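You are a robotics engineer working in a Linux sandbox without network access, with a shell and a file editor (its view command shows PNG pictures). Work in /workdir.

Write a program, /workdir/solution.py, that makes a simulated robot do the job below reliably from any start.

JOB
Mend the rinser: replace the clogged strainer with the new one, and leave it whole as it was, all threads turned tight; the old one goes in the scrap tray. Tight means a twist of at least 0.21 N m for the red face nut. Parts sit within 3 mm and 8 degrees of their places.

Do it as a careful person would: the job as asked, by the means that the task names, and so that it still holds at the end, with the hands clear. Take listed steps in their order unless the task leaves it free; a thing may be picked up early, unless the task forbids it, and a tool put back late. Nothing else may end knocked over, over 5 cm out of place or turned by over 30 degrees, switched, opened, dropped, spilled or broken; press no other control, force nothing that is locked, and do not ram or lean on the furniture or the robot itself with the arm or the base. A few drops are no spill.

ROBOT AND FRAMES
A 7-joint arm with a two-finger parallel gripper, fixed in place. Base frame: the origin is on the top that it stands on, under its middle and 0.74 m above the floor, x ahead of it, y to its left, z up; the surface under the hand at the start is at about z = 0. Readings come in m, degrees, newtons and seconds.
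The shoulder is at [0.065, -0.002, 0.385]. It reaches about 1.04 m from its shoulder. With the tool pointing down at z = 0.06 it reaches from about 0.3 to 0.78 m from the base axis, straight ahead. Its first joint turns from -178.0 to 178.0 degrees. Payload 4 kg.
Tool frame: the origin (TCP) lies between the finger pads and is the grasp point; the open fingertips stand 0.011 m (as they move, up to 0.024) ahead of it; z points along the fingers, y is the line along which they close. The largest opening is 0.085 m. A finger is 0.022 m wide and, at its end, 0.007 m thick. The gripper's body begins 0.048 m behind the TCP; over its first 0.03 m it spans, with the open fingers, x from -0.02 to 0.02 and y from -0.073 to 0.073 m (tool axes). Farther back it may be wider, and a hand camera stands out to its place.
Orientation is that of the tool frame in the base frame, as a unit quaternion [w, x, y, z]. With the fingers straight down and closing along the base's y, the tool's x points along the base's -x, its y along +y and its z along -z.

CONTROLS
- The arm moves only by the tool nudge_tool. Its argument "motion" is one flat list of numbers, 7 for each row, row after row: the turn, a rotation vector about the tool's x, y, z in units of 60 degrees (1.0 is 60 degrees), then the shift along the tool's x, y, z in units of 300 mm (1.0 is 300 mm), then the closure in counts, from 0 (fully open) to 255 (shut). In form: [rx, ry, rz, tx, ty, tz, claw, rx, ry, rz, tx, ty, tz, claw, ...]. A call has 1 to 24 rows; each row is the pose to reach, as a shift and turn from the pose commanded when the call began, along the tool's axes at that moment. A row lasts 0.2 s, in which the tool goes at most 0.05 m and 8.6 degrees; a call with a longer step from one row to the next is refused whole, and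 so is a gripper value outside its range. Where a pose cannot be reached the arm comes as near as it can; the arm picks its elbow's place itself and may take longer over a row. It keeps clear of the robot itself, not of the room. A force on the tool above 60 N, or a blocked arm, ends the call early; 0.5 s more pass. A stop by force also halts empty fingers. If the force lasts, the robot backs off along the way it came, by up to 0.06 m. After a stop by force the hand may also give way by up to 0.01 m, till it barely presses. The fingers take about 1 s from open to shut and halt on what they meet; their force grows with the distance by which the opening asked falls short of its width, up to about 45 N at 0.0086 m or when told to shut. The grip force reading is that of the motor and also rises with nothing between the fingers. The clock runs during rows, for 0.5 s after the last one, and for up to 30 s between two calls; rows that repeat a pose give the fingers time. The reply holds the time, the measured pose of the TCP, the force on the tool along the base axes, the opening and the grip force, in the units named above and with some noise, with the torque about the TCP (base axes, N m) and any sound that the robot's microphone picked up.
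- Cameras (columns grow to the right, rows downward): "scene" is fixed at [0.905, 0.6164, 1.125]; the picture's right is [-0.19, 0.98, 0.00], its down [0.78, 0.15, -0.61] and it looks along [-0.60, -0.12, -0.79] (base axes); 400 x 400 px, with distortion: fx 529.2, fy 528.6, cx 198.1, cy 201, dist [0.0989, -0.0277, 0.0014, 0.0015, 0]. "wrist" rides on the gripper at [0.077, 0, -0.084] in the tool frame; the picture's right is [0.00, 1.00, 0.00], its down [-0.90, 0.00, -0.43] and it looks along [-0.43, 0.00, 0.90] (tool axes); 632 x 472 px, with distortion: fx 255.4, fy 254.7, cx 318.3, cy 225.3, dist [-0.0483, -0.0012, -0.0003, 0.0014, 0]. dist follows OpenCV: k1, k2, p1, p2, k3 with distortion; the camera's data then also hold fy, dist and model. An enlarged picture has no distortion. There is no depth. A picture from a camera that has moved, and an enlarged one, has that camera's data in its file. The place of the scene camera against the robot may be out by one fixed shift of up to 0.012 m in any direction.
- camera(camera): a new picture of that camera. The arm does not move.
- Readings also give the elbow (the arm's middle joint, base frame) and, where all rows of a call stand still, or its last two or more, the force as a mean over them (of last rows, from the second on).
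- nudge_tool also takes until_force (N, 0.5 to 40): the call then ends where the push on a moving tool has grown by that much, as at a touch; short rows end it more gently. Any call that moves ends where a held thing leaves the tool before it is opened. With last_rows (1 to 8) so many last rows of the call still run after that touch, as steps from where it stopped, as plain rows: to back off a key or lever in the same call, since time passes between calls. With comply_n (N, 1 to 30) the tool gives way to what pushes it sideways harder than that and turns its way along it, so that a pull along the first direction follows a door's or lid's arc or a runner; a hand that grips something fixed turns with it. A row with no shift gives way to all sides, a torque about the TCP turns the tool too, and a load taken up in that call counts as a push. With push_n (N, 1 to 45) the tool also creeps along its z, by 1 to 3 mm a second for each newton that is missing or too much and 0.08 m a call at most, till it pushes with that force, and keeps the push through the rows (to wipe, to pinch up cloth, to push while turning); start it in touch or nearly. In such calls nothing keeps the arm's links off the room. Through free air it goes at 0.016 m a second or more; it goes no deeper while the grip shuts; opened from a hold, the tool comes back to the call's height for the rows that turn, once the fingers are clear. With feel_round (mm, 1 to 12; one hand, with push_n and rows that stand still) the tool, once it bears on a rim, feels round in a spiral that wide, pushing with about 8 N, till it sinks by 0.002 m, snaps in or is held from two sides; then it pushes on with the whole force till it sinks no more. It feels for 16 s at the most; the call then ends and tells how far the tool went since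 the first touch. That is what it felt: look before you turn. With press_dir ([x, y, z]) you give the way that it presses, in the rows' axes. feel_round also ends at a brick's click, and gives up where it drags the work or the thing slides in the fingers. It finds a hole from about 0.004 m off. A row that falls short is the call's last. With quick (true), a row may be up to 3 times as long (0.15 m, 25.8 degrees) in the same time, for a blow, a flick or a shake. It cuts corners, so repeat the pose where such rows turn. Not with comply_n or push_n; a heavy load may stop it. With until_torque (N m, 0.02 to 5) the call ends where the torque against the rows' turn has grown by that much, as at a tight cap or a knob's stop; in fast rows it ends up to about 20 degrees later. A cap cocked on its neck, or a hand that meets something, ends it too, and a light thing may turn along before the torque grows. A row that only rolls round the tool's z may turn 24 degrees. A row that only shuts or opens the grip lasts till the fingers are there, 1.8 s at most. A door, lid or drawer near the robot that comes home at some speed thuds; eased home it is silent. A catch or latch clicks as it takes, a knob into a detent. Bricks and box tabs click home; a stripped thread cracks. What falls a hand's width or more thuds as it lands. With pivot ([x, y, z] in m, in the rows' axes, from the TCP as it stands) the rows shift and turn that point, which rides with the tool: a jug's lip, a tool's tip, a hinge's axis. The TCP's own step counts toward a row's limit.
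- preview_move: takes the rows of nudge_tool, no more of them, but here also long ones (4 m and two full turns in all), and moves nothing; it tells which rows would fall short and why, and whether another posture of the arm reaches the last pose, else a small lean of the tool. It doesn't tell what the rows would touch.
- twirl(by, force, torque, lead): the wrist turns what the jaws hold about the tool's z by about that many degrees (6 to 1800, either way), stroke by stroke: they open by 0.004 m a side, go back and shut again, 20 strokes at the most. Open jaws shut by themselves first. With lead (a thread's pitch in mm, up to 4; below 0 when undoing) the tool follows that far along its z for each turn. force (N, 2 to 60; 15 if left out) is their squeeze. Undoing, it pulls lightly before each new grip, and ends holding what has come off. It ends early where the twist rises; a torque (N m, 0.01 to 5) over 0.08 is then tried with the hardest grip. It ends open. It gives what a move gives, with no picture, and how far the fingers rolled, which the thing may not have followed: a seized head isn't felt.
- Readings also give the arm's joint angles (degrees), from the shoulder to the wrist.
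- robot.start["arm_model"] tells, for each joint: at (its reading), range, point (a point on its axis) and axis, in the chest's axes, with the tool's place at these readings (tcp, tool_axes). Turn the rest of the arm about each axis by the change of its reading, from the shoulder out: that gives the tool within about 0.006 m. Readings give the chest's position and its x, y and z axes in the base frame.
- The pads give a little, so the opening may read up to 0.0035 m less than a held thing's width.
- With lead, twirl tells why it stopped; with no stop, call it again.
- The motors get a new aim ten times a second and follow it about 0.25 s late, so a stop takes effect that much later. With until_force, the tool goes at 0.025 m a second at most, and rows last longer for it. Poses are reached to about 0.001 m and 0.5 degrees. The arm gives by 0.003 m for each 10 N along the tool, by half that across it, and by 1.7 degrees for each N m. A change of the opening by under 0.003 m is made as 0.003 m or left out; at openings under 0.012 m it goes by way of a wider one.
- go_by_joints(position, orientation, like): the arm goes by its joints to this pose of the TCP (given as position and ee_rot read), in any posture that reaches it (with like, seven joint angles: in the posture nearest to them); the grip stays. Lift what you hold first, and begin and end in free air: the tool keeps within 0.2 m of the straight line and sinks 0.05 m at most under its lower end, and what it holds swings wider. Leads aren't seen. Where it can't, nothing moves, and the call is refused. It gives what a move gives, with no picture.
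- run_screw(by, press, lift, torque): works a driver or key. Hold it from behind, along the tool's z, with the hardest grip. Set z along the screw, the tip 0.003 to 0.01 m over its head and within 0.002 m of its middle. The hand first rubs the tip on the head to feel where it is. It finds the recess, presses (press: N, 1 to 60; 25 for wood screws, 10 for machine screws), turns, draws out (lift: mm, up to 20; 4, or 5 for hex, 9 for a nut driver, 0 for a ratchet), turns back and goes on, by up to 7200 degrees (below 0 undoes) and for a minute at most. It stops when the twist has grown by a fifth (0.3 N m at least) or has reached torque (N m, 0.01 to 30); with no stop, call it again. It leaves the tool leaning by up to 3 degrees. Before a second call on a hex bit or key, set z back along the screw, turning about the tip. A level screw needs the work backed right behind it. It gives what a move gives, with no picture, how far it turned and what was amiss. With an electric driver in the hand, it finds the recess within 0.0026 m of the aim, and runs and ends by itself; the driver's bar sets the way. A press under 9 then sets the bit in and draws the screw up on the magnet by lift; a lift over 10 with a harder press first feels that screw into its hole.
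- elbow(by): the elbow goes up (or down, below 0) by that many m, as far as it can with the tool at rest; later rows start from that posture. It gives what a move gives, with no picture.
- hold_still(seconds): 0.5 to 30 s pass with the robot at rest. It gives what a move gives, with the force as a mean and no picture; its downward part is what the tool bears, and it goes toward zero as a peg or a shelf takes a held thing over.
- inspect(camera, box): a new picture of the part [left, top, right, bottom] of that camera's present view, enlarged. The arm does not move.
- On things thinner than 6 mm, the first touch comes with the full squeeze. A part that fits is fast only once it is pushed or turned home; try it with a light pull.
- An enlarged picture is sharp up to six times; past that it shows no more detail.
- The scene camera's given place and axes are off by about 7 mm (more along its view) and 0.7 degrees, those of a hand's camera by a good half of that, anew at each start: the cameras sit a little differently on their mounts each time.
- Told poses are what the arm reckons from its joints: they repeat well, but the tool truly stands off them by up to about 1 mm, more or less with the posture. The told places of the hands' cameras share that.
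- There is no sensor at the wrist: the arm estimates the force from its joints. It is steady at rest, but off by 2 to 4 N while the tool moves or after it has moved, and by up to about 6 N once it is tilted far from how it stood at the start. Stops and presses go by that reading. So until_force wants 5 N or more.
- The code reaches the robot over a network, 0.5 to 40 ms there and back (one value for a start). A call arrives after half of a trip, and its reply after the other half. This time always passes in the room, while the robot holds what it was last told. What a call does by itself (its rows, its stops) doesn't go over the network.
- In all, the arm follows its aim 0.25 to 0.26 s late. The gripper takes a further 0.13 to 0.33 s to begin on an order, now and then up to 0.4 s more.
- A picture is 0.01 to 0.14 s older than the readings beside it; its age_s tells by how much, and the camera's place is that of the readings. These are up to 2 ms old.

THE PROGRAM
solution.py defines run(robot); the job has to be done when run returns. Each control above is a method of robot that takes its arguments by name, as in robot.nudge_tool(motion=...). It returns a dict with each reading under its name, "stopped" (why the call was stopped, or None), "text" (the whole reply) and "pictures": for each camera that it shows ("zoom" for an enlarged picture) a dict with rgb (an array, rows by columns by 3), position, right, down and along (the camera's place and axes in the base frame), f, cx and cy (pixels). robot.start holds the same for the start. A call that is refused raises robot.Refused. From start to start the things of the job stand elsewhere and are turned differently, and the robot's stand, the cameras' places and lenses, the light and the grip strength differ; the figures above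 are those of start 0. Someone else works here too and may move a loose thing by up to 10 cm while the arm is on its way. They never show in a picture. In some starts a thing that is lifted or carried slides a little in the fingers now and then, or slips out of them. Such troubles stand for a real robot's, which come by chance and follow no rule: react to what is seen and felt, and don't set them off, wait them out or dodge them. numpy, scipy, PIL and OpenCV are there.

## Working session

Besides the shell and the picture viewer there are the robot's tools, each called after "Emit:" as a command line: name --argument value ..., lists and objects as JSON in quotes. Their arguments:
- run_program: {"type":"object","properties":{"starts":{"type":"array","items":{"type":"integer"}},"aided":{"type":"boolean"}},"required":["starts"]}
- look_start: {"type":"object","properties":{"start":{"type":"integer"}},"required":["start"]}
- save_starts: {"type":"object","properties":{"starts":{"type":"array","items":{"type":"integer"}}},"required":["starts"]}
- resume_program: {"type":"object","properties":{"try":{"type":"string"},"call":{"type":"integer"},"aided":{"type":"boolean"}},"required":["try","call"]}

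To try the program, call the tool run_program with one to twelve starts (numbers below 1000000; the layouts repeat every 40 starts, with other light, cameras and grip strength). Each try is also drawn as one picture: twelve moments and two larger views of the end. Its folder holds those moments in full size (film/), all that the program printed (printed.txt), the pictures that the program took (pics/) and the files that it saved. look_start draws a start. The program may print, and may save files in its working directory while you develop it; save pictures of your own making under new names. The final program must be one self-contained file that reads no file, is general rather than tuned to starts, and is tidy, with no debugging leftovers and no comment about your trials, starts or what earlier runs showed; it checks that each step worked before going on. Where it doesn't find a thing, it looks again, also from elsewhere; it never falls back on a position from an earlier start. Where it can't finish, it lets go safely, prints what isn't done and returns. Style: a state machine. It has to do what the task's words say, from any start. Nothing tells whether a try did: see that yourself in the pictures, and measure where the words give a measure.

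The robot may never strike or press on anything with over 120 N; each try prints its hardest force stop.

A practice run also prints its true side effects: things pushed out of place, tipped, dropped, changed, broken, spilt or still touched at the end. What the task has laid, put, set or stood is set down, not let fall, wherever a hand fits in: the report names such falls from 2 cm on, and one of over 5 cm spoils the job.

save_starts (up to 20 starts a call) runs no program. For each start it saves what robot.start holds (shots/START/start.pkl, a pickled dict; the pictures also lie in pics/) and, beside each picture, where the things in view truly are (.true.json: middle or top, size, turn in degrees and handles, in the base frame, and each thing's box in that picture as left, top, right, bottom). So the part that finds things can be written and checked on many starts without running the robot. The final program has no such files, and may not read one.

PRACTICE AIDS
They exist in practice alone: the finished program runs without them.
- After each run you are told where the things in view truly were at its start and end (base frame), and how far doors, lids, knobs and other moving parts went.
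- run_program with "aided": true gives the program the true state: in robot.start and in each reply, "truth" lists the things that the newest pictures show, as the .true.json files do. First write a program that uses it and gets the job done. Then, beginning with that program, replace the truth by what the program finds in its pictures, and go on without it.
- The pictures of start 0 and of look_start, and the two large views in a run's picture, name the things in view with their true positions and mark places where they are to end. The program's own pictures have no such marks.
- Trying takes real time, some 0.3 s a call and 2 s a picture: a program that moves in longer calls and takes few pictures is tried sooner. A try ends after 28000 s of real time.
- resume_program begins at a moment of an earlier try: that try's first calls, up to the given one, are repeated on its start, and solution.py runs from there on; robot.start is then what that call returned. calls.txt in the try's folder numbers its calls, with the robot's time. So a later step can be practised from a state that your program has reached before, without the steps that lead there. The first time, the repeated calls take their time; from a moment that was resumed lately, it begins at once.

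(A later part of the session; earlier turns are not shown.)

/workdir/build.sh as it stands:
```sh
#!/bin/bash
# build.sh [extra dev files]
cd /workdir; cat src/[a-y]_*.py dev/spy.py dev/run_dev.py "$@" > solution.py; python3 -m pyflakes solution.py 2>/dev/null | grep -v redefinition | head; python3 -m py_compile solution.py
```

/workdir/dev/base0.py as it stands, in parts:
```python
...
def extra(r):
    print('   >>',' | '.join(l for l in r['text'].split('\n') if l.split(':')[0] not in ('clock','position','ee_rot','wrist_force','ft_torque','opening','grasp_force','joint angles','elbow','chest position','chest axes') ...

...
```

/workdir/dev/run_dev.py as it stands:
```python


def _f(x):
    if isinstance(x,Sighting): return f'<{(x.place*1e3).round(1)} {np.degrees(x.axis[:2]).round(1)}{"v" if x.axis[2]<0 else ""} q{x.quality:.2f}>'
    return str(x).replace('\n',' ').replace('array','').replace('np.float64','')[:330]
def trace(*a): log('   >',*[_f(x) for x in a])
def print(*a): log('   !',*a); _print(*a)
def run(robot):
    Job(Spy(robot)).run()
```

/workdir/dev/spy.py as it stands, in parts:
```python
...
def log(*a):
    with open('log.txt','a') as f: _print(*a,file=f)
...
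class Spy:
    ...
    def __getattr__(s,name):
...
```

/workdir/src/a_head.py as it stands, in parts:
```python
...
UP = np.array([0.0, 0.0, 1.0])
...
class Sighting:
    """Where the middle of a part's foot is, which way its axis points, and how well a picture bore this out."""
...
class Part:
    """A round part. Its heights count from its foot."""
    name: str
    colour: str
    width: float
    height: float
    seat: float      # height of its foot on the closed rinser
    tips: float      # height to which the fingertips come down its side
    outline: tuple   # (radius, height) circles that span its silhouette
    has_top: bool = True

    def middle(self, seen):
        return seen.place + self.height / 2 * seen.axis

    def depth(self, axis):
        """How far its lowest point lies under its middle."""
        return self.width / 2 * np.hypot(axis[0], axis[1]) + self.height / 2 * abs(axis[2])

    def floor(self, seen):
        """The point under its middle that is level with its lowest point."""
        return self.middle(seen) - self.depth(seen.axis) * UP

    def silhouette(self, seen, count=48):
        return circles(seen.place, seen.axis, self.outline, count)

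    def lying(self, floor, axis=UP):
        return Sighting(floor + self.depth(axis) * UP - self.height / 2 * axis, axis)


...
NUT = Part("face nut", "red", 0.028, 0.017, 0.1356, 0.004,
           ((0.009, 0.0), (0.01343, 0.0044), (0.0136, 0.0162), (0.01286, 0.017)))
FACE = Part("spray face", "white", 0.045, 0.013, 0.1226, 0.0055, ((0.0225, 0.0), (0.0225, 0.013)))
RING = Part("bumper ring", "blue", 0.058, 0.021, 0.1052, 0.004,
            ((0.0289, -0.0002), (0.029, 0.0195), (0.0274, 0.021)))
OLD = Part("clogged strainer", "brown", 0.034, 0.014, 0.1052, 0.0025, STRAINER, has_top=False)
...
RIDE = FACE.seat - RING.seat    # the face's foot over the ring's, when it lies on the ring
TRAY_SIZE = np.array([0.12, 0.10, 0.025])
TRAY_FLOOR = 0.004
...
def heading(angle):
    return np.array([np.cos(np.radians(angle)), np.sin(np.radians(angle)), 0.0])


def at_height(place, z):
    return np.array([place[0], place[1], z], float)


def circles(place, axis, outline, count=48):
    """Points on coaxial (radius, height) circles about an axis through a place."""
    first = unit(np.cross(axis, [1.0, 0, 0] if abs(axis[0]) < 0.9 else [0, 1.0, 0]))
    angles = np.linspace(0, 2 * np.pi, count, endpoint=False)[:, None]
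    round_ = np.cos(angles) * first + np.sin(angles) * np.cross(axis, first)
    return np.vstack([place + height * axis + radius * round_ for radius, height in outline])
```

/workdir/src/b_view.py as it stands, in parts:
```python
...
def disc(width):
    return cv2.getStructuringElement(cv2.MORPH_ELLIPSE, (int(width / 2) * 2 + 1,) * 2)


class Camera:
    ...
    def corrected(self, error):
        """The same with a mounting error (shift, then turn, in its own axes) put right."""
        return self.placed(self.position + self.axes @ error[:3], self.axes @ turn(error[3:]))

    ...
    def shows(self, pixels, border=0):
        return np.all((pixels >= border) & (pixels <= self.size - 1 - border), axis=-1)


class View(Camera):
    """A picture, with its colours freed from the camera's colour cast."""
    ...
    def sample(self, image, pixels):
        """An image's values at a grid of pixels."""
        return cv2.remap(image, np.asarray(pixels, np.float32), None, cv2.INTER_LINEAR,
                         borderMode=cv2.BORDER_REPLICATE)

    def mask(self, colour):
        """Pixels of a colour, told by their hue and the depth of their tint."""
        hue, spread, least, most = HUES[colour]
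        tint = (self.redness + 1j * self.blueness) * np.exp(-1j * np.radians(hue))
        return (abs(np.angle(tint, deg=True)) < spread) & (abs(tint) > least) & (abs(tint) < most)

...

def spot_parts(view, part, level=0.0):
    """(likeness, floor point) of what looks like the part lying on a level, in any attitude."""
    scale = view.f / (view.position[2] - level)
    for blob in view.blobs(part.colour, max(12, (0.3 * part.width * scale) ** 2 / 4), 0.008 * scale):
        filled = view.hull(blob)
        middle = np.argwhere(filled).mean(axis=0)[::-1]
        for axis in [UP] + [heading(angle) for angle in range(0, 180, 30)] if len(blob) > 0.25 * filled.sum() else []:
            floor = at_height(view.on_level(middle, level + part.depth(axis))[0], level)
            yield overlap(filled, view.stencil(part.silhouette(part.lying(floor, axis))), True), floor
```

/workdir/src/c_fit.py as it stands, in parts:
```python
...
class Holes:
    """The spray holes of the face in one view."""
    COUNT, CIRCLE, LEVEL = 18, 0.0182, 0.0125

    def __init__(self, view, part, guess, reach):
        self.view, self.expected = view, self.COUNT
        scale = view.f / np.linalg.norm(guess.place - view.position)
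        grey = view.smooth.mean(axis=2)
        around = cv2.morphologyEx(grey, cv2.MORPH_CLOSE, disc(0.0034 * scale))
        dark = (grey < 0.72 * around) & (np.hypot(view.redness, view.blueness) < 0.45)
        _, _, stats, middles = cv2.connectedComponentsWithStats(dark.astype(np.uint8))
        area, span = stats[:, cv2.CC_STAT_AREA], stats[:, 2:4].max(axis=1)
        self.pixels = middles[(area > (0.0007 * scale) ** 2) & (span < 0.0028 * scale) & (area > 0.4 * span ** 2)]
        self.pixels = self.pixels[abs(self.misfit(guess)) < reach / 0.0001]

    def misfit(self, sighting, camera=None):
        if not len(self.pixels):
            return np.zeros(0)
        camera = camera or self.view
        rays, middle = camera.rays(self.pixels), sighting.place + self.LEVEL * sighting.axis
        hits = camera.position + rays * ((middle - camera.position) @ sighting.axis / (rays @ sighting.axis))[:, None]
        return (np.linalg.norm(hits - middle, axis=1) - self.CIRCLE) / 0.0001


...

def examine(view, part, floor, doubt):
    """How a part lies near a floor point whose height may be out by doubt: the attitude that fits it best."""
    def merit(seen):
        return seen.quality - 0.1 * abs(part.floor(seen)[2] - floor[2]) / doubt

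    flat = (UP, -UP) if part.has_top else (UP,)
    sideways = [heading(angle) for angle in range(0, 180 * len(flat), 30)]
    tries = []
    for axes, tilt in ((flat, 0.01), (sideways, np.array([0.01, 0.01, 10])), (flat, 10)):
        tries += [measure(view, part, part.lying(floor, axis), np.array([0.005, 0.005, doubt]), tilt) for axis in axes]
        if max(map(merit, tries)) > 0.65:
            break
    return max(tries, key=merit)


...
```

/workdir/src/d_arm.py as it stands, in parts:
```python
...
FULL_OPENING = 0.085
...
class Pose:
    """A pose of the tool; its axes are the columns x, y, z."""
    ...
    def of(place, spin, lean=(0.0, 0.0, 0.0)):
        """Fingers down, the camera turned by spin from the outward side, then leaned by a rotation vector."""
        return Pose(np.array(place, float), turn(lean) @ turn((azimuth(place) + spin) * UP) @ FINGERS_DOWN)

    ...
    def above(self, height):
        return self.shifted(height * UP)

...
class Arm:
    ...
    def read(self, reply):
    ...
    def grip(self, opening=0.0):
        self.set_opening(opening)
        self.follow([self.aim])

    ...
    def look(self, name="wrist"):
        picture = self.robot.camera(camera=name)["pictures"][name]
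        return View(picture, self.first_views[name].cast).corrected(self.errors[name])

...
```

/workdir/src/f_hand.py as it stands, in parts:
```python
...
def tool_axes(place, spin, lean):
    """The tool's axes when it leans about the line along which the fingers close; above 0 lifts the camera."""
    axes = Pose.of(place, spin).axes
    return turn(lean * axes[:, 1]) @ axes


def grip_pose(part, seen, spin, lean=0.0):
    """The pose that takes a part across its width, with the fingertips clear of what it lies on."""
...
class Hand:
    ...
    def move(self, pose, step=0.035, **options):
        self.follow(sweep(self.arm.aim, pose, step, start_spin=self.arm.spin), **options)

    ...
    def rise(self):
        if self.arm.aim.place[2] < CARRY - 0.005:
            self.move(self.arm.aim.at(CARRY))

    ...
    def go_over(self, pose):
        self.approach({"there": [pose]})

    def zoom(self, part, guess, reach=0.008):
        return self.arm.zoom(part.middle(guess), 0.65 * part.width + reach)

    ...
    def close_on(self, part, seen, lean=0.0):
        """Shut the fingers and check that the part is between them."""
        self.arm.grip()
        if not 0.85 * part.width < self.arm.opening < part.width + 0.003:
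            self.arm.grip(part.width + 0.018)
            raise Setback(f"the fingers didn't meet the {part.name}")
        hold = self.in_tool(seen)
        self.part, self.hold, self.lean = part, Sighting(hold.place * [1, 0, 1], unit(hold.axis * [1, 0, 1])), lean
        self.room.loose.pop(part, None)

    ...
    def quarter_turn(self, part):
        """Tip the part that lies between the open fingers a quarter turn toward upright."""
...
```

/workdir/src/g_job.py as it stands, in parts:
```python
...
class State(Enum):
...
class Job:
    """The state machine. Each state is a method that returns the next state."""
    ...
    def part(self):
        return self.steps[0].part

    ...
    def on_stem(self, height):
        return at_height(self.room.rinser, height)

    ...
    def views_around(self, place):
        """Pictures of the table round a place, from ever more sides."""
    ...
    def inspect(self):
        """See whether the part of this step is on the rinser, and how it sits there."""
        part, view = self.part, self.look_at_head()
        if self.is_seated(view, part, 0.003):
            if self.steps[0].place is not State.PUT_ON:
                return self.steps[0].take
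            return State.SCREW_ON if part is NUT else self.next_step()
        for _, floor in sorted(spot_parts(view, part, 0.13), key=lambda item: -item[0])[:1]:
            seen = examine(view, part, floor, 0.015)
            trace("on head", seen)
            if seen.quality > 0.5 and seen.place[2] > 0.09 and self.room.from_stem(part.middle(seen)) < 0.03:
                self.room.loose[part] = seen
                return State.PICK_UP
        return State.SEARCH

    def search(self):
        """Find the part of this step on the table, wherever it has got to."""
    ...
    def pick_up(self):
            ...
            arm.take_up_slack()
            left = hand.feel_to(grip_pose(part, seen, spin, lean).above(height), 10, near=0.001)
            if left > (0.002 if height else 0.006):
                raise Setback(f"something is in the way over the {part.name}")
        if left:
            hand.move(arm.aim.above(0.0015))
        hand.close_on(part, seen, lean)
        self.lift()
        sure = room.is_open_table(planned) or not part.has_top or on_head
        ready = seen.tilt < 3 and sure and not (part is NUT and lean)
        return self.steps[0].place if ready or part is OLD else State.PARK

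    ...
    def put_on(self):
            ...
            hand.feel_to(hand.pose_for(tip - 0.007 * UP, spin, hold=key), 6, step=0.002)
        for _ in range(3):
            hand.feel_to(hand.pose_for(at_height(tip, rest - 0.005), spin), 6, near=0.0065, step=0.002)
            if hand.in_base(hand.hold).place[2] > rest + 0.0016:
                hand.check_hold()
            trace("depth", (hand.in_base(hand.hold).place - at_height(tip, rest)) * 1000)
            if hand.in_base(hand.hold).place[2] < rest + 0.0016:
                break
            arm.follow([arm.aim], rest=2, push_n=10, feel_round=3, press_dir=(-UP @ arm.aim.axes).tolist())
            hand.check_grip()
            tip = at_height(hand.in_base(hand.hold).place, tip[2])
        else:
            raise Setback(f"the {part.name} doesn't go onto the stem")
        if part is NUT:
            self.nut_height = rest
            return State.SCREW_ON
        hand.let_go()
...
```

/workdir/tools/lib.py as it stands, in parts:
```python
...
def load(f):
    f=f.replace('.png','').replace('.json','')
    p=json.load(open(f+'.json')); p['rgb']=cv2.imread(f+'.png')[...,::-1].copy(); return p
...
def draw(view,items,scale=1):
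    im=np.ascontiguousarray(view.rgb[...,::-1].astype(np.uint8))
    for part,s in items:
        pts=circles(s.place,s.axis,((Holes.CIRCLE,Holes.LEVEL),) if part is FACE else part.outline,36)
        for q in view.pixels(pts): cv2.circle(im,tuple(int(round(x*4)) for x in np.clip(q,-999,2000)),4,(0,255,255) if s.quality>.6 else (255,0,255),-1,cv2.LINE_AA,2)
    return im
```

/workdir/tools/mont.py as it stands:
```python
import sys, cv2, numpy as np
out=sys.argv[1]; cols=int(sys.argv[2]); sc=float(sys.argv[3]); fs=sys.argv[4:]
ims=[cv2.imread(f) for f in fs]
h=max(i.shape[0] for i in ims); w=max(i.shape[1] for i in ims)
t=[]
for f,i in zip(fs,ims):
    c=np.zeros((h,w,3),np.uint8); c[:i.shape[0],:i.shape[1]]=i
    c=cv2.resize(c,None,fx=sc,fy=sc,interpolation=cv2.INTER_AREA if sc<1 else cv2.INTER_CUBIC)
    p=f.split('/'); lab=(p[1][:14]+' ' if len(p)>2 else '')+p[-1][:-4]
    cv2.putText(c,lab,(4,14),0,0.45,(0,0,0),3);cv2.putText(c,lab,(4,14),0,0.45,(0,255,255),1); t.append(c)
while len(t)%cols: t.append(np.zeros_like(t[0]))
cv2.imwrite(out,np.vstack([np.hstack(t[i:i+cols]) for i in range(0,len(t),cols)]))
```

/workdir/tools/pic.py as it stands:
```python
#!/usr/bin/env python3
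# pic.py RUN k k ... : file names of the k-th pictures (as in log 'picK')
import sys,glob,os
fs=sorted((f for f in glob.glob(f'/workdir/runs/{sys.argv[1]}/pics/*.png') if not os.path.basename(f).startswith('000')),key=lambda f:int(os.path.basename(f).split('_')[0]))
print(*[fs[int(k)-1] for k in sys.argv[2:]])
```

View /tmp/m.png

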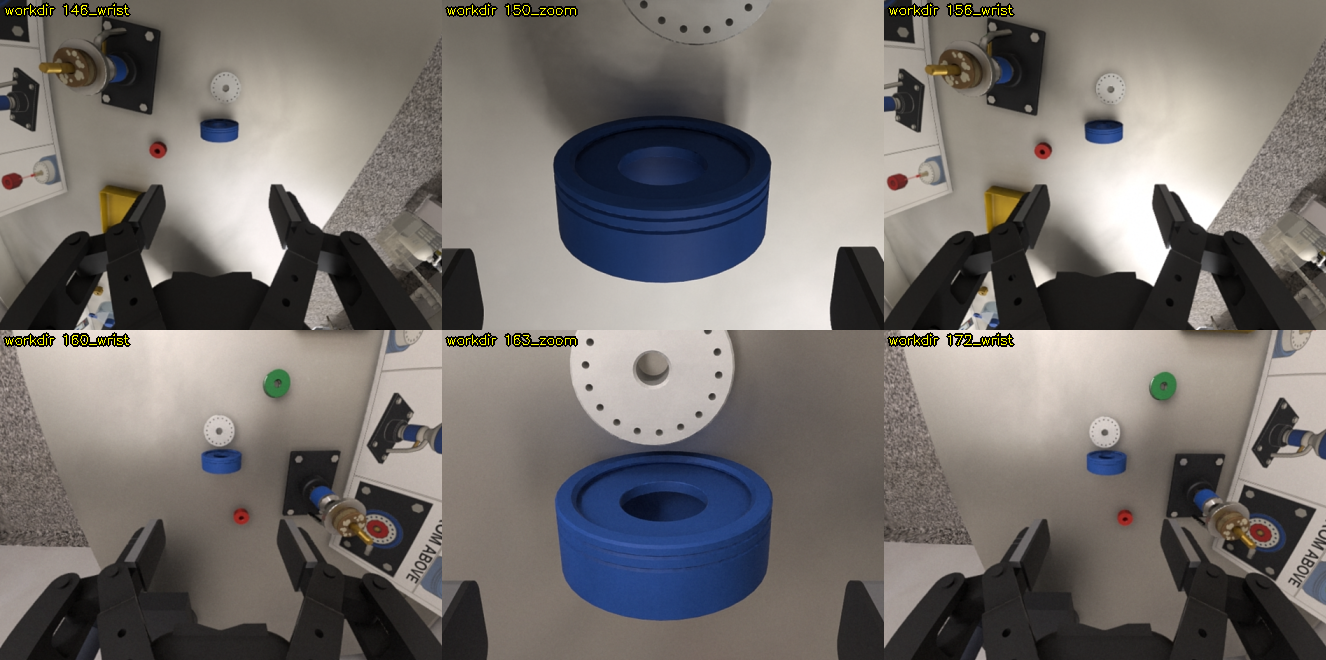

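```bash
cd /workdir; python3 - <<'E'
import cv2,subprocess,numpy as np
def pic(r,k): return cv2.imread(subprocess.check_output(['tools/pic.py',r,str(k)]).decode().strip())
a=pic('020_start4',20)[0:200,150:450]; b=pic('020_start4',19); c=pic('020_start4',16); d=pic('019_start4',29)
ims=[cv2.resize(a,(708,472),interpolation=cv2.INTER_CUBIC)[:,:632],b,c,d]
cv2.imwrite('/tmp/m.png',np.vstack([np.hstack(ims[:2]),np.hstack(ims[2:])]))
E
```

```text
(no output)
```

View /tmp/m.png

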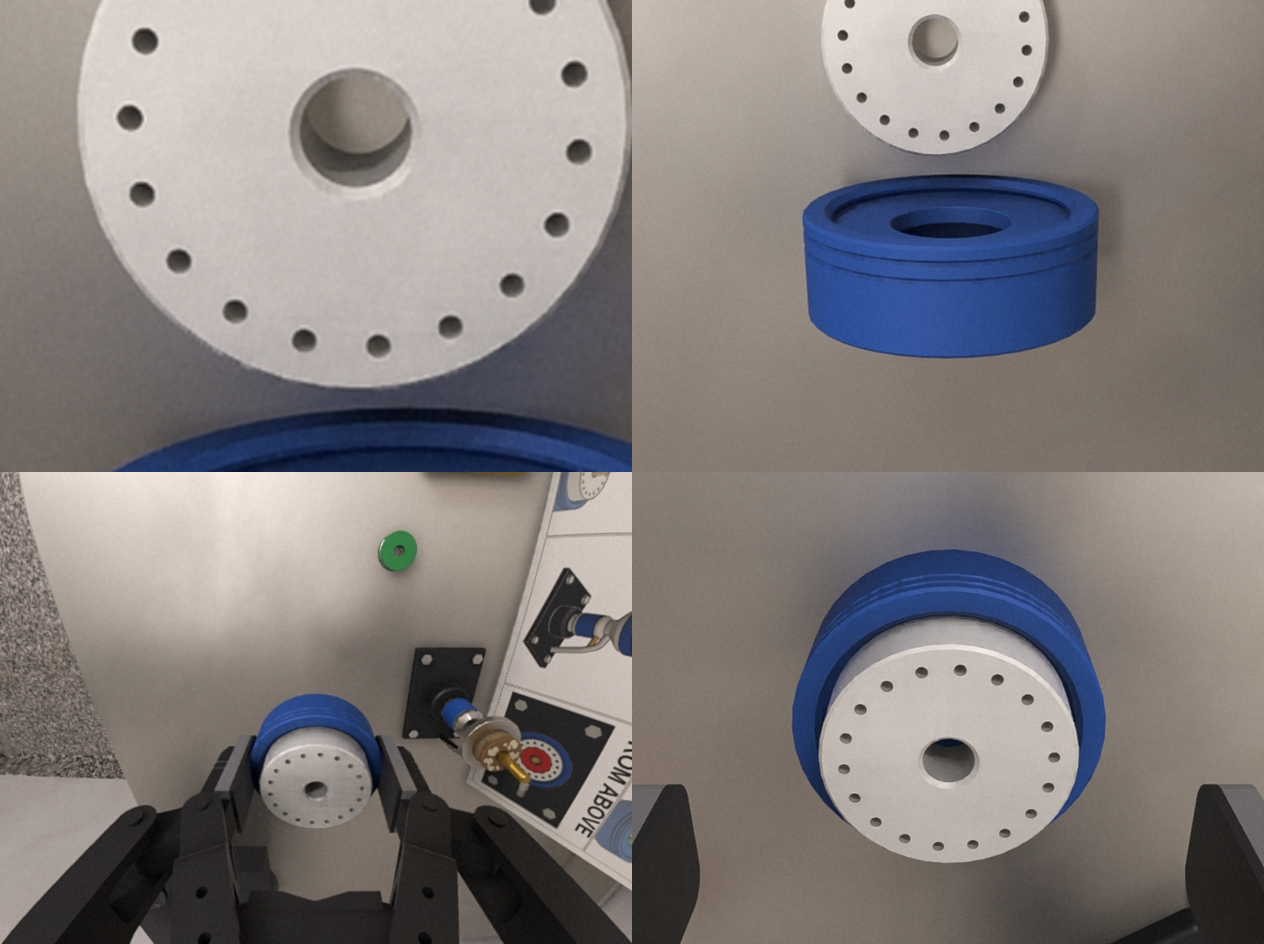

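```bash
cd /workdir
python3 - <<'E'
p='src/a_head.py'; s=open(p).read()
s=s.replace('''FACE = Part("spray face", "white", 0.045, 0.013, 0.1226, 0.0055, ((0.0225, 0.0), (0.0225, 0.013)))''','''FACE = Part("spray face", "white", 0.045, 0.013, 0.1226, 0.0055, ((0.0225, 0.0), (0.0225, 0.013)), has_top=False)''')
s=s.replace('''TRAY_SIZE =''','''HOLES, HOLE_CIRCLE = 18, 0.0182     # the face's spray holes
TRAY_SIZE =''')
open(p,'w').write(s)
p='src/c_fit.py'; s=open(p).read()
s=s.replace('''    COUNT, CIRCLE, LEVEL = 18, 0.0182, 0.0125
''','''    LEVEL = 0.0125
''').replace('self.COUNT','HOLES').replace('self.CIRCLE','HOLE_CIRCLE')
open(p,'w').write(s)
p='src/f_hand.py'; s=open(p).read()
s=s.replace('if not 0.85 * part.width < self.arm.opening','if not (0.65 if part is RING else 0.85) * part.width < self.arm.opening')
open(p,'w').write(s)
p='src/b_view.py'; s=open(p).read()
s=s.replace('''def spot_parts(view, part, level=0.0):
    """(likeness, floor point) of what looks like the part lying on a level, in any attitude."""
''','''def spot_face(view, level):
    """(likeness, floor point) of the best matches to the face's pattern of holes, in a map of a level."""
    steps = np.arange(-0.45, 0.45, 0.001)
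    grid = np.stack(np.meshgrid(view.position[0] + steps, view.position[1] + steps, [level + FACE.height]), -1)[:, :, 0]
    pixels = view.pixels(grid.reshape(-1, 3)).reshape(len(steps), len(steps), 2)
    grey = view.sample(view.grey, pixels) + 10
    dark = np.minimum(1 - grey / cv2.morphologyEx(grey, cv2.MORPH_CLOSE, disc(7)), 0.25) * view.shows(pixels)
    offsets = np.stack(np.meshgrid(*[np.arange(-21, 22) * 0.001] * 2), -1)[:, :, None]
    likeness = np.zeros_like(grey)
    for phase in np.arange(0, 1, 0.2):
        holes = np.array([HOLE_CIRCLE * heading((hole + phase) * 360 / HOLES)[:2] for hole in range(HOLES)])
        pattern = np.exp(-((offsets - holes) ** 2).sum(axis=3) / 0.0016 ** 2).sum(axis=2).astype(np.float32)
        inside = (abs(np.linalg.norm(offsets[:, :, 0], axis=2) - 0.014) < 0.0065).astype(np.float32)
        pattern = inside * (pattern - pattern[inside > 0].mean())
        energy = cv2.filter2D(dark ** 2, -1, inside) - cv2.filter2D(dark, -1, inside) ** 2 / inside.sum()
        likeness = np.maximum(likeness, cv2.filter2D(dark, -1, pattern) / np.linalg.norm(pattern)
                              / np.sqrt(np.maximum(energy, 0) + 0.02))
    peaks = (likeness == cv2.dilate(likeness, disc(21))) & (likeness > 0.3)
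    return [(value, at_height(point, level)) for value, point in zip(likeness[peaks], grid[peaks])]


def spot_parts(view, part, level=0.0):
    """(likeness, floor point) of what looks like the part lying on a level, in any attitude."""
    if part is FACE:
        yield from spot_face(view, level)
        return
''')
open(p,'w').write(s)
E
sed -i 's/Holes.CIRCLE/HOLE_CIRCLE/' tools/lib.py
cat > dev/exp_looks.py <<'E'

class Exp(Job):
    def shots(s,f):
        h=s.hand; sp=h.spin; ln=h.lean; seen=s.room.loose[RING]
        h.rise(); h.go_over(Pose.of(at_height(f,.2),sp)); s.arm.look(); h.zoom(RING,seen,.012)
        h.move(grip_pose(RING,seen,sp,0).above(.04)); h.zoom(RING,seen,.012)
        h.move(grip_pose(RING,seen,sp,-28).above(.04)); h.zoom(RING,seen,.012)
        h.move(grip_pose(RING,seen,sp,28).above(.04)); h.zoom(RING,seen,.012)
        h.move(grip_pose(RING,seen,sp,0).above(.004)); h.lean=0
    def turn_over(s):
        if s.part is not RING: return Job.turn_over(s)
        h=s.hand; f=RING.floor(s.room.loose[RING])
        for k in range(2):
            s.room.loose[RING]=RING.lying(f,-UP)
            h.quarter_turn(RING); h.quarter_turn(RING); s.shots(f)
        h.rise(); s.arm.grip(FULL_OPENING)
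        for v in s.views_around(s.room.rinser): pass
        return State.DONE
    def park(s):
        if s.part is RING:
            keep=s.hand.hold; s.hand.hold=Sighting(keep.place+RING.height*keep.axis,-keep.axis)
            s.hand.check_hold=lambda:None
        return Job.park(s)
    def after_setback(s,state): return State.DONE
def run(robot): Exp(Spy(robot)).run()
E
./build.sh dev/exp_looks.py; python3 -c "import solution"
```

```text
(no output)
```

Emit:
run_program --starts '[0,7,9]' --aided true

```text
start 0: the program ran to its end; ended at 198 s after 115 calls; force stops 0; side effects: valve bumper is still touched; picture: runs/021_start0/film.png
truly, at the start (base frame, m): new strainer middle [0.27, 0.727, 0.007], turned 36.0 degrees; blue bumper ring middle [0.254, 0.594, 0.116], turned 45.0 degrees; white spray face middle [0.254, 0.594, 0.129], turned 45.0 degrees; red face nut middle [0.254, 0.594, 0.144], turned 45.0 degrees; scrap tray top [0.064, 0.389, 0.004], turned 45.0 degrees; scrap tray middle [0.064, 0.389, 0.013], turned 45.0 degrees
truly, at the end (base frame, m): new strainer middle [0.27, 0.727, 0.007], turned 36.0 degrees; blue bumper ring middle [0.326, 0.451, 0.024], turned -87.0 degrees; white spray face middle [0.36, 0.488, 0.007], turned -120.0 degrees; red face nut middle [0.214, 0.47, 0.009], turned -56.0 degrees; clogged strainer middle [0.254, 0.594, 0.112], turned 45.0 degrees; scrap tray middle [0.064, 0.389, 0.013], turned 45.0 degrees; leaflet middle [0.06, 0.714, 0.133], turned 47.0 degrees
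turn_over: something is in the way of the bumper ring

start 7: the program ran to its end; ended at 195 s after 116 calls; force stops 0; side effects: valve bumper is still touched; picture: runs/021_start7/film.png
truly, at the start (base frame, m): new strainer middle [0.386, 0.708, 0.007], turned 89.0 degrees; blue bumper ring middle [0.255, 0.594, 0.116], turned 45.0 degrees; white spray face middle [0.255, 0.594, 0.129], turned 45.0 degrees; red face nut middle [0.255, 0.594, 0.144], turned 45.0 degrees; scrap tray top [0.064, 0.389, 0.004], turned 45.0 degrees; scrap tray middle [0.064, 0.389, 0.013], turned 45.0 degrees
truly, at the end (base frame, m): new strainer middle [0.386, 0.708, 0.007], turned 89.0 degrees; blue bumper ring middle [0.329, 0.45, 0.024], turned -117.0 degrees; white spray face middle [0.361, 0.476, 0.007], turned -113.0 degrees; red face nut middle [0.214, 0.47, 0.009], turned -56.0 degrees; clogged strainer middle [0.255, 0.594, 0.112], turned 45.0 degrees; scrap tray middle [0.064, 0.389, 0.013], turned 45.0 degrees; leaflet middle [0.148, 0.771, 0.133], turned 45.0 degrees
turn_over: something is in the way of the bumper ring

start 9: the program ran to its end; ended at 199 s after 116 calls; force stops 0; side effects: valve bumper is still touched; picture: runs/021_start9/film.png
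truly, at the start (base frame, m): new strainer middle [0.55, 0.159, 0.007], turned 59.0 degrees; blue bumper ring middle [0.523, 0.042, 0.116], turned -135.0 degrees; white spray face middle [0.523, 0.042, 0.129], turned -135.0 degrees; red face nut middle [0.523, 0.042, 0.144], turned -135.0 degrees; scrap tray top [0.714, 0.247, 0.004], turned -135.0 degrees; leaflet middle [0.605, -0.144, 0.133], turned -146.0 degrees
truly, at the end (base frame, m): new strainer middle [0.55, 0.159, 0.007], turned 59.0 degrees; blue bumper ring middle [0.458, 0.22, 0.024], turned -35.0 degrees; white spray face middle [0.492, 0.221, 0.007], turned -35.0 degrees; red face nut middle [0.423, 0.124, 0.009], turned 124.0 degrees; clogged strainer middle [0.523, 0.042, 0.112], turned -135.0 degrees; scrap tray top [0.714, 0.247, 0.004], turned -135.0 degrees; scrap tray middle [0.714, 0.247, 0.013], turned -135.0 degrees; leaflet middle [0.605, -0.144, 0.133], turned -146.0 degrees
turn_over: something is in the way of the bumper ring
```

```bash
cd /workdir; cat > dev/exp_looks.py <<'E'

class Exp(Job):
    phase=0
    def shots(s,f):
        h=s.hand; sp=h.spin; ln=h.lean; seen=s.room.loose[RING]
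        h.rise(); h.go_over(Pose.of(at_height(f,.2),sp)); s.arm.look(); h.zoom(RING,seen,.012)
        h.move(grip_pose(RING,seen,sp,0).above(.04)); h.zoom(RING,seen,.012)
        h.move(grip_pose(RING,seen,sp,-28).above(.04)); h.zoom(RING,seen,.012)
        h.move(grip_pose(RING,seen,sp,28).above(.04)); h.zoom(RING,seen,.012)
        h.move(grip_pose(RING,seen,sp,0).above(.004)); h.lean=0
    def turn_over(s):
        if s.part is not RING: return Job.turn_over(s)
        h=s.hand; f=RING.floor(s.room.loose[RING])
        if s.phase==0:
            s.phase=1; h.quarter_turn(RING); s.room.loose[FACE]=FACE.lying(f+.03*tool_axes(f,h.spin,0)[:,0]); h.rise()
            return State.PICK_UP
        h.quarter_turn(RING); s.shots(f)
        s.room.loose[RING]=RING.lying(f,-UP)
        h.quarter_turn(RING); h.quarter_turn(RING); s.shots(f)
        h.rise(); s.arm.grip(FULL_OPENING)
        for v in s.views_around(s.room.rinser): pass
        return State.DONE
    def park(s):
        if s.part is RING and s.phase==0:
            keep=s.hand.hold; s.hand.hold=Sighting(keep.place+RING.height*keep.axis,-keep.axis)
            s.hand.check_hold=lambda:None
        return Job.park(s)
    def after_setback(s,state): return State.DONE
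def run(robot): Exp(Spy(robot)).run()
E
./build.sh dev/exp_looks.py; python3 -c "import solution"
```

```text
(no output)
```

Emit:
run_program --starts '[0,8,9]' --aided true

```text
start 0: the program ran to its end; ended at 315 s after 202 calls; force stops 0; side effects: none; picture: runs/022_start0/film.png
truly, at the start (base frame, m): new strainer middle [0.27, 0.727, 0.007], turned 36.0 degrees; blue bumper ring middle [0.254, 0.594, 0.116], turned 45.0 degrees; white spray face middle [0.254, 0.594, 0.129], turned 45.0 degrees; red face nut middle [0.254, 0.594, 0.144], turned 45.0 degrees; scrap tray top [0.064, 0.389, 0.004], turned 45.0 degrees; scrap tray middle [0.064, 0.389, 0.013], turned 45.0 degrees
truly, at the end (base frame, m): new strainer middle [0.27, 0.727, 0.007], turned 36.0 degrees; blue bumper ring middle [0.243, 0.375, 0.011], turned -144.0 degrees; white spray face middle [0.337, 0.496, 0.007], turned -76.0 degrees; red face nut middle [0.215, 0.47, 0.009], turned -55.0 degrees; clogged strainer middle [0.254, 0.594, 0.112], turned 45.0 degrees; scrap tray top [0.064, 0.389, 0.004], turned 45.0 degrees

start 8: the program ran to its end; ended at 312 s after 201 calls; force stops 0; side effects: none; picture: runs/022_start8/film.png
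truly, at the start (base frame, m): new strainer middle [0.3, 0.703, 0.007], turned -45.0 degrees; blue bumper ring middle [0.219, 0.629, 0.116], turned 45.0 degrees; white spray face middle [0.219, 0.629, 0.129], turned 45.0 degrees; red face nut middle [0.219, 0.629, 0.144], turned 45.0 degrees; scrap tray top [0.028, 0.424, 0.004], turned 45.0 degrees; scrap tray middle [0.028, 0.424, 0.013], turned 45.0 degrees
truly, at the end (base frame, m): new strainer middle [0.3, 0.703, 0.007], turned -45.0 degrees; blue bumper ring middle [0.222, 0.369, 0.011], turned -125.0 degrees; white spray face middle [0.302, 0.482, 0.007], turned -96.0 degrees; red face nut middle [0.187, 0.503, 0.009], turned -43.0 degrees; clogged strainer middle [0.219, 0.629, 0.112], turned 45.0 degrees; scrap tray top [0.028, 0.424, 0.004], turned 45.0 degrees

start 9: the program ran to its end; ended at 330 s after 212 calls; force stops 0; side effects: none; picture: runs/022_start9/film.png
truly, at the start (base frame, m): new strainer middle [0.55, 0.159, 0.007], turned 59.0 degrees; blue bumper ring middle [0.523, 0.042, 0.116], turned -135.0 degrees; white spray face middle [0.523, 0.042, 0.129], turned -135.0 degrees; red face nut middle [0.523, 0.042, 0.144], turned -135.0 degrees; scrap tray top [0.714, 0.247, 0.004], turned -135.0 degrees; leaflet middle [0.605, -0.144, 0.133], turned -146.0 degrees
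truly, at the end (base frame, m): new strainer middle [0.55, 0.159, 0.007], turned 59.0 degrees; blue bumper ring middle [0.351, 0.286, 0.011], turned 56.0 degrees; white spray face middle [0.493, 0.219, 0.007], turned -40.0 degrees; red face nut middle [0.424, 0.125, 0.009], turned 124.0 degrees; clogged strainer middle [0.523, 0.042, 0.112], turned -135.0 degrees; scrap tray top [0.714, 0.247, 0.004], turned -135.0 degrees; leaflet middle [0.605, -0.144, 0.133], turned -146.0 degrees
```

```bash
cd /workdir; for s in 0 8 9; do grep -E 'pic[0-9]+ ' runs/022_start$s/log.txt | sed -n '20,50p' | sed -E 's/^#[0-9]+ pic([0-9]+) (.)[a-z]+ (.)[a-z]+.*bum\[[^]]*\]\/([0-9]+).*/\1\2\3:\4/' | cut -c1-12 | tr '\n' ' '; echo; done;  python3 tools/mont.py /tmp/m.png 4 0.55 $(tools/pic.py 022_start0 23 24 25 26 28 29 30 31) $(tools/pic.py 022_start9 23 24 28 29)
```

```text
20cw:90 21cw:0 22iw:0 23iw:0 24iw:0 25iw:0 26cw:180 27iw:180 28iw:180 29iw:180 30iw:180 31cw:180 32cs:180 33cw:180 34cw:180 35cw:180 36cw:180 37cw:180 38cw:180 
20cw:90 21cw:0 22iw:0 23iw:0 24iw:0 25iw:0 26cw:180 27iw:180 28iw:180 29iw:180 30iw:180 31cw:180 32cs:180 33cw:180 34cw:180 35cw:180 36cw:180 37cw:180 38cw:180 
20cw:90 21cw:0 22iw:0 23iw:0 24iw:0 25iw:0 26cw:180 27iw:180 28iw:180 29iw:180 30iw:180 31cw:180 32cs:180 33cw:180 34cw:180 35cw:180 36cw:180 37cw:180 38cw:180 39cw:180 40cw:180 
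```

View /tmp/m.png

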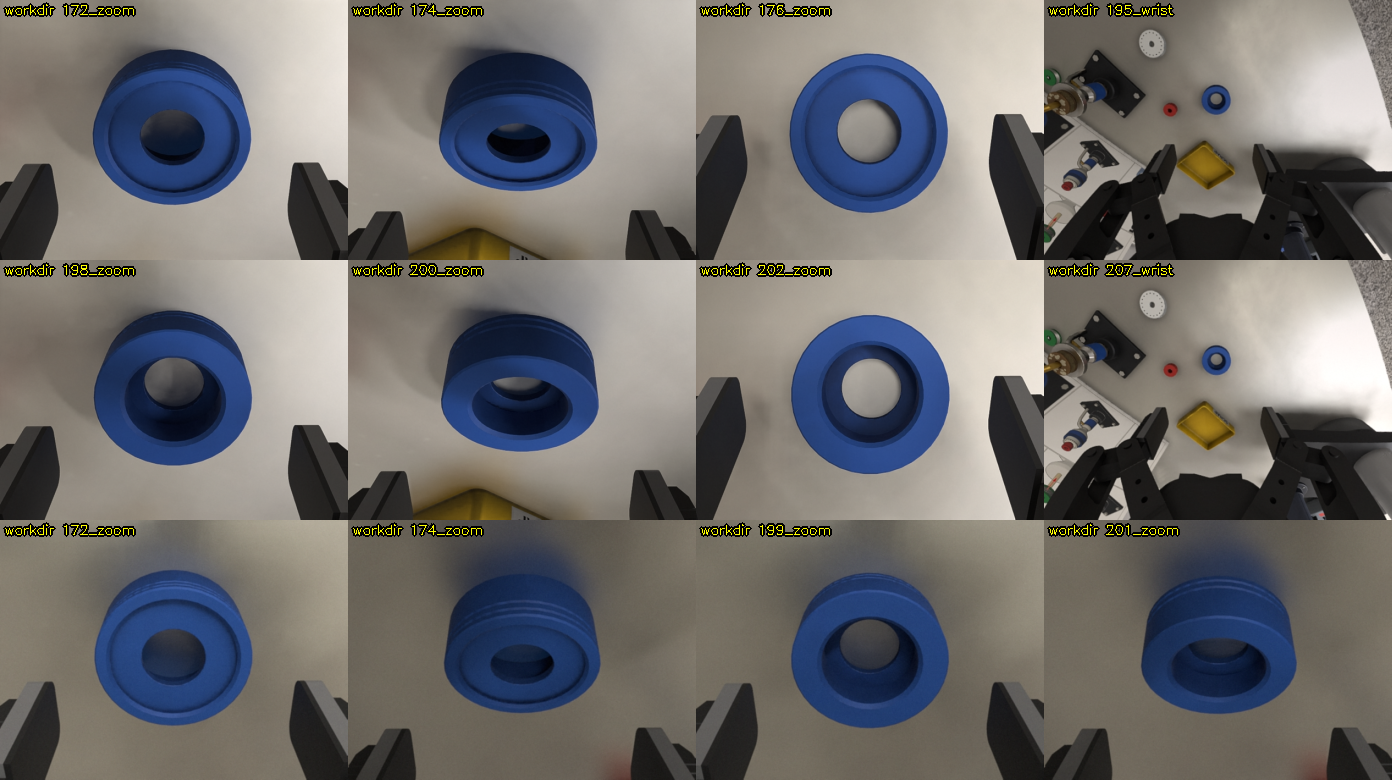

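```bash
cd /workdir/tools; cat >> lib.py <<'E'
import re
def run_log(name):
    """(views corrected, [truth dict per pic], rinser) of a run"""
    run=f'/workdir/runs/{name}'; L=open(run+'/log.txt').read()
    m=re.search(r'> survey (\[.*?\]) (\[.*?\])',L); err=np.array(eval(m.group(1))); rin=np.array(eval(m.group(2)))
    cast={n:View(load(f'{run}/pics/000_{n}')).cast for n in('wrist','scene')}
    fs=sorted((f for f in glob.glob(f'{run}/pics/*.png') if not os.path.basename(f).startswith('000')),key=lambda f:int(os.path.basename(f).split('_')[0]))
    info={}
    for k,kind,cam,rest in re.findall(r'#\d+ pic(\d+) (\w+) (\w+) (.*)',L):
        info[int(k)]=(kind,cam,{n:(np.array(eval(p)),float(t)) for n,p,t in re.findall(r'(\w+)(\[.*?\])/(\d+)',rest)})
    def view(k):
        v=View(load(fs[k-1]),cast[info[k][1]]); return v.corrected(err) if info[k][1]=='wrist' else v
    return view,info,rin
E
cat > t_rim.py <<'E'
from lib import *
import time
def prof(v,part,s,radii):
    end=part.height if s.axis@(v.position-s.place)>0 else 0
    out=[]
    for r in radii:
        px=v.pixels(circles(s.place,s.axis,[(r+d,end) for d in np.linspace(-.0012,.0012,9)],36)).reshape(9,36,2)
        g=np.log(v.sample(v.smooth.mean(axis=2),px)+8); m=v.sample(v.mask(part.colour).astype(np.float32),px).min(axis=0)>.5
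        out.append(np.median(np.ptp(g,axis=0)*m))
    return np.round(out,2)
for name,ks in (('022_start0',(18,19,22,23,24,25,27,28,29,30)),('022_start9',(18,19,22,23,24,25,27,28,29,30)),('019_start4',(28,29))):
    view,info,rin=run_log(name)
    for k in ks:
        if info[k][0]!='inspect': continue
        v=view(k); p,t=info[k][2]['bum']; t0=time.time(); s=examine(v,RING,at_height(p,0),.001)
        print(name,k,t,round(s.tilt),round(s.quality,2),prof(v,RING,s,(.0185,.0235)),round(time.time()-t0,2))
for name in ('019_start6','019_start4','019_start9','019_start2'):
    view,info,rin=run_log(name); n=0
    for k,(kind,cam,tr) in info.items():
        if kind=='inspect' and 'fac' in tr and tr['fac'][0][2]<.012 and n<4:
            v=view(k); p,t=tr['fac']
            if np.linalg.norm(v.pixels(p)[0]-v.size/2)>60: continue
            s=examine(v,NUT,at_height(p,0),.001); n+=1
            print(name,k,t,round(s.tilt),round(s.quality,2),(NUT.floor(s)[2]*1000).round(1),prof(v,NUT,s,(.0065,.009,.011)))
for name in ('022_start0','022_start8','022_start9'):
    view,info,rin=run_log(name); o=[]
    for k,(kind,cam,tr) in info.items():
        if kind=='camera' and k>16:
            v=view(k); t0=time.time(); f=sorted(spot_face(v,0),key=lambda x:-x[0]); P=tr.get('spr',(np.zeros(3),0))[0]
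            hit=[l for l,p in f if np.linalg.norm(p[:2]-P[:2])<.02]; miss=[l for l,p in f if np.linalg.norm(p[:2]-P[:2])>=.02]
            o.append(f"{k}{cam[0]}{'+' if 'spr' in tr and v.shows(v.pixels(P))[0] else '-'}{max(hit,default=0):.2f}/{max(miss,default=0):.2f}")
    print(name,*o,round(time.time()-t0,2))
E
python3 t_rim.py
```

```text
022_start0 18 90.0 90 1.0 [0.13 0.07] 0.95
022_start0 19 90.0 90 1.0 [0.36 0.12] 1.0
022_start0 22 0.0 0 1.0 [0.03 0.34] 0.11
022_start0 23 0.0 0 1.0 [0.06 0.33] 0.11
022_start0 24 0.0 180 1.0 [0.07 0.45] 0.1
022_start0 25 0.0 0 1.0 [0.03 0.32] 0.11
022_start0 27 180.0 0 1.0 [0.49 0.01] 0.1
022_start0 28 180.0 0 1.0 [0.35 0.02] 0.1
022_start0 29 180.0 180 1.0 [0.15 0.01] 0.1
022_start0 30 180.0 0 1.0 [0.65 0.02] 0.1
022_start9 18 90.0 90 1.0 [0.08 0.22] 0.95
022_start9 19 90.0 90 1.0 [0.24 0.14] 0.98
022_start9 22 0.0 0 1.0 [0.03 0.28] 0.11
022_start9 23 0.0 0 1.0 [0.04 0.31] 0.1
022_start9 24 0.0 180 0.98 [0.05 0.33] 0.11
022_start9 25 0.0 0 1.0 [0.03 0.3 ] 0.1
022_start9 27 180.0 0 1.0 [0.77 0.02] 0.1
022_start9 28 180.0 0 1.0 [0.23 0.03] 0.1
022_start9 29 180.0 180 0.98 [0.28 0.03] 0.11
022_start9 30 180.0 0 1.0 [0.84 0.02] 0.1
019_start4 28 0.0 0 1.0 [0. 0.] 0.11
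019_start4 29 0.0 0 1.0 [0. 0.] 0.1
019_start6 18 180.0 180 0.93 0.0 [0.13 0.2  0.11]
019_start6 19 180.0 180 0.92 -0.8 [0.1  0.24 0.13]
019_start6 137 180.0 180 0.89 -1.0 [0.18 0.33 0.13]
019_start6 138 180.0 180 0.92 -1.2 [0.22 0.4  0.06]
019_start4 35 0.0 0 0.96 -0.6 [0.09 0.02 0.02]
019_start4 36 0.0 0 0.92 -0.6 [0.06 0.03 0.04]
019_start9 35 0.0 0 0.97 -0.4 [0.09 0.03 0.03]
019_start9 36 0.0 0 0.94 -0.5 [0.08 0.03 0.03]
019_start2 25 0.0 0 0.0 0.0 [0. 0. 0.]
019_start2 32 0.0 0 0.0 0.0 [0. 0. 0.]
019_start2 33 0.0 0 0.0 0.0 [0. 0. 0.]
019_start2 35 0.0 0 0.85 -0.6 [0.11 0.04 0.04]
022_start0 17w+0.93/0.34 20w+0.90/0.40 21w+0.88/0.39 26w+0.87/0.42 31w+0.87/0.46 32s+0.00/0.00 33w+0.88/0.40 34w+0.86/0.36 35w+0.92/0.36 36w+0.73/0.38 37w+0.73/0.39 38w+0.48/0.39 0.55
022_start8 17w+0.85/0.35 20w+0.90/0.41 21w+0.85/0.39 26w+0.87/0.40 31w+0.93/0.42 32s+0.76/0.33 33w+0.68/0.33 34w+0.76/0.39 35w+0.89/0.38 36w+0.48/0.42 37w+0.74/0.41 38w+0.00/0.35 0.55
022_start9 17w+0.88/0.43 20w+0.81/0.35 21w+0.82/0.33 26w+0.78/0.36 31w+0.82/0.35 32s+0.58/0.34 33w+0.85/0.37 34w+0.91/0.36 35w+0.48/0.44 36w+0.72/0.36 37w+0.34/0.41 38w+0.79/0.40 39w+0.47/0.34 40w+0.00/0.35 0.53
```

```bash
cd /workdir; python3 - <<'E'
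p='src/a_head.py'; s=open(p).read()
s=s.replace('''    has_top: bool = True
''','''    foot_rim: float = 0.0   # radius of an edge that only its foot has; 0 if it is the same either way up
''')
s=s.replace(', has_top=False','')
s=s.replace('''(0.01286, 0.017)))''','''(0.01286, 0.017)), foot_rim=0.009)''').replace('''(0.0274, 0.021)))''','''(0.0274, 0.021)), foot_rim=0.0185)''')
open(p,'w').write(s)
p='src/b_view.py'; s=open(p).read()
s=s.replace('(likeness > 0.3)','(likeness > 0.55)')
open(p,'w').write(s)
p='src/c_fit.py'; s=open(p).read()
s=s.replace('''def examine(''','''def shows_foot(view, part, seen):
    """Whether the upper end of a part that lies flat has the rim that marks its foot."""
    end = 0.0 if seen.tilt > 90 else part.height
    across = [(part.foot_rim + step, end) for step in np.linspace(-0.0012, 0.0012, 9)]
    pixels = view.pixels(circles(seen.place, seen.axis, across)).reshape(len(across), -1, 2)
    shade = np.log(view.sample(view.smooth.mean(axis=2), pixels) + 8)
    own = view.sample(view.mask(part.colour).astype(np.float32), pixels).min(axis=0) > 0.5
    return np.median(np.ptp(shade, axis=0) * own) > 0.11


def examine(''')
s=s.replace('''        return seen.quality - 0.1 * abs(part.floor(seen)[2] - floor[2]) / doubt
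''','''        wrong_end = part.foot_rim and not seen.on_its_side and shows_foot(view, part, seen) != (seen.tilt > 90)
        return seen.quality - 0.1 * abs(part.floor(seen)[2] - floor[2]) / doubt - 0.3 * wrong_end
''').replace('part.has_top','part.foot_rim')
open(p,'w').write(s)
p='src/g_job.py'; s=open(p).read()
s=s.replace('not part.has_top','not part.foot_rim')
s=s.replace('''        for _, floor in sorted(spot_parts(view, part, 0.13), key=lambda item: -item[0])[:1]:
            seen = examine''','''        spots = sorted(spot_parts(view, part, 0.13), key=lambda item: -item[0])
        for floor in [floor for _, floor in spots[:1]] + [self.on_stem(0.13)]:
            seen = examine''')
open(p,'w').write(s)
E
cat > dev/faults.py <<'E'

# ---- fault injection: drops during carries
import random
class Faulty(Spy):
    job=None
    def setup(s,job):
        s.job=job; s.rng=random.Random(str(np.round(np.asarray(s.start['pictures']['scene']['rgb']).mean(),3))+SALT)
        s.todo=s.rng.sample(DROPS,NDROPS); log('   ! planned drops',s.todo); s.skip={d:s.rng.choice((0,0,1)) for d in s.todo}
    def nudge_tool(s,**kw):
        raw=Spy.__getattr__(s,'nudge_tool'); j=s.job; h=j.hand; m=kw['motion']
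        key=(h.part.name.split()[0],j.steps[0].place.name) if h.part and j.steps else None
        if key in s.todo and len(kw)==1 and len(m)>=21 and j.arm.pose.place[2]>.19 and j.state.name in('PARK','DISCARD','PUT_ON'):
            if s.skip[key] and j.state.name!='PUT_ON': s.skip[key]-=1; return raw(**kw)
            s.todo.remove(key); n=s.rng.randint(1,len(m)//7); raw(motion=m[:7*n])
            a=s.rng.choice((0,15,30,45,60)); k=int(a/8)+1; log('   ! DROP',key,a)
            rows=lambda sign,claw:[v for i in range(1,k+1) for v in (0,sign*a*i/k/60,0,0,0,0,claw)]
            raw(motion=rows(1,255)); raw(motion=[0,0,0,0,0,0,0]); r=dict(raw(motion=rows(-1,255)+rows(-1,255)[-7:]*4))
            r['stopped']='stopped: the held thing left the tool'; return r
        return raw(**kw)
SALT='a'; NDROPS=2
DROPS=[('face','PARK'),('bumper','PARK'),('clogged','DISCARD'),('new','PUT_ON'),('bumper','PUT_ON'),('face','PUT_ON')]
_trace=trace
def run(robot):
    global trace
    f=Faulty(robot); job=Job(f); f.setup(job)
    def trace(*a):
        if a[0] in State.__members__: job.state=State[a[0]]
        _trace(*a)
    job.run()
E
cat > tools/sum.py <<'E'
#!/usr/bin/env python3
# sum.py RUNPREFIX [full] : states and messages per run, compact
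import sys,glob,re
AB=dict(FIND_RINSER='',SURVEY='',UNSCREW='uns',LIFT_OFF='lift',PARK='park',TURN_OVER='turn',DISCARD='disc',SEARCH='SRCH',PICK_UP='pick',PUT_ON='put',INSPECT='insp',SCREW_ON='screw',CHECK='check',GIVE_UP='GIVEUP')
for d in sorted(glob.glob(f'/workdir/runs/{sys.argv[1]}*')):
    out=[];part=''
    try: L=open(d+'/log.txt').read().split('\n')
    except OSError: continue
    for l in L:
        m=re.match(r'   > ([A-Z_]+) (.*)',l)
        if m:
            p=m.group(2).split(' ')[0] if m.group(2)!='face nut' else 'nut'
            if p!=part: out.append(f'|{p.upper()}:'); part=p
            out.append(AB[m.group(1)])
        elif l.startswith('   !') and 'planned' not in l: out.append('['+l[5:60].replace("'",'')+']')
        elif 'feel_round' in l: out.append('~')
    print(d.split('/')[-1],' '.join(x for x in out if x)[:1100])
E
chmod +x tools/sum.py
./build.sh dev/faults.py; python3 -c "import solution"
```

```text
(no output)
```

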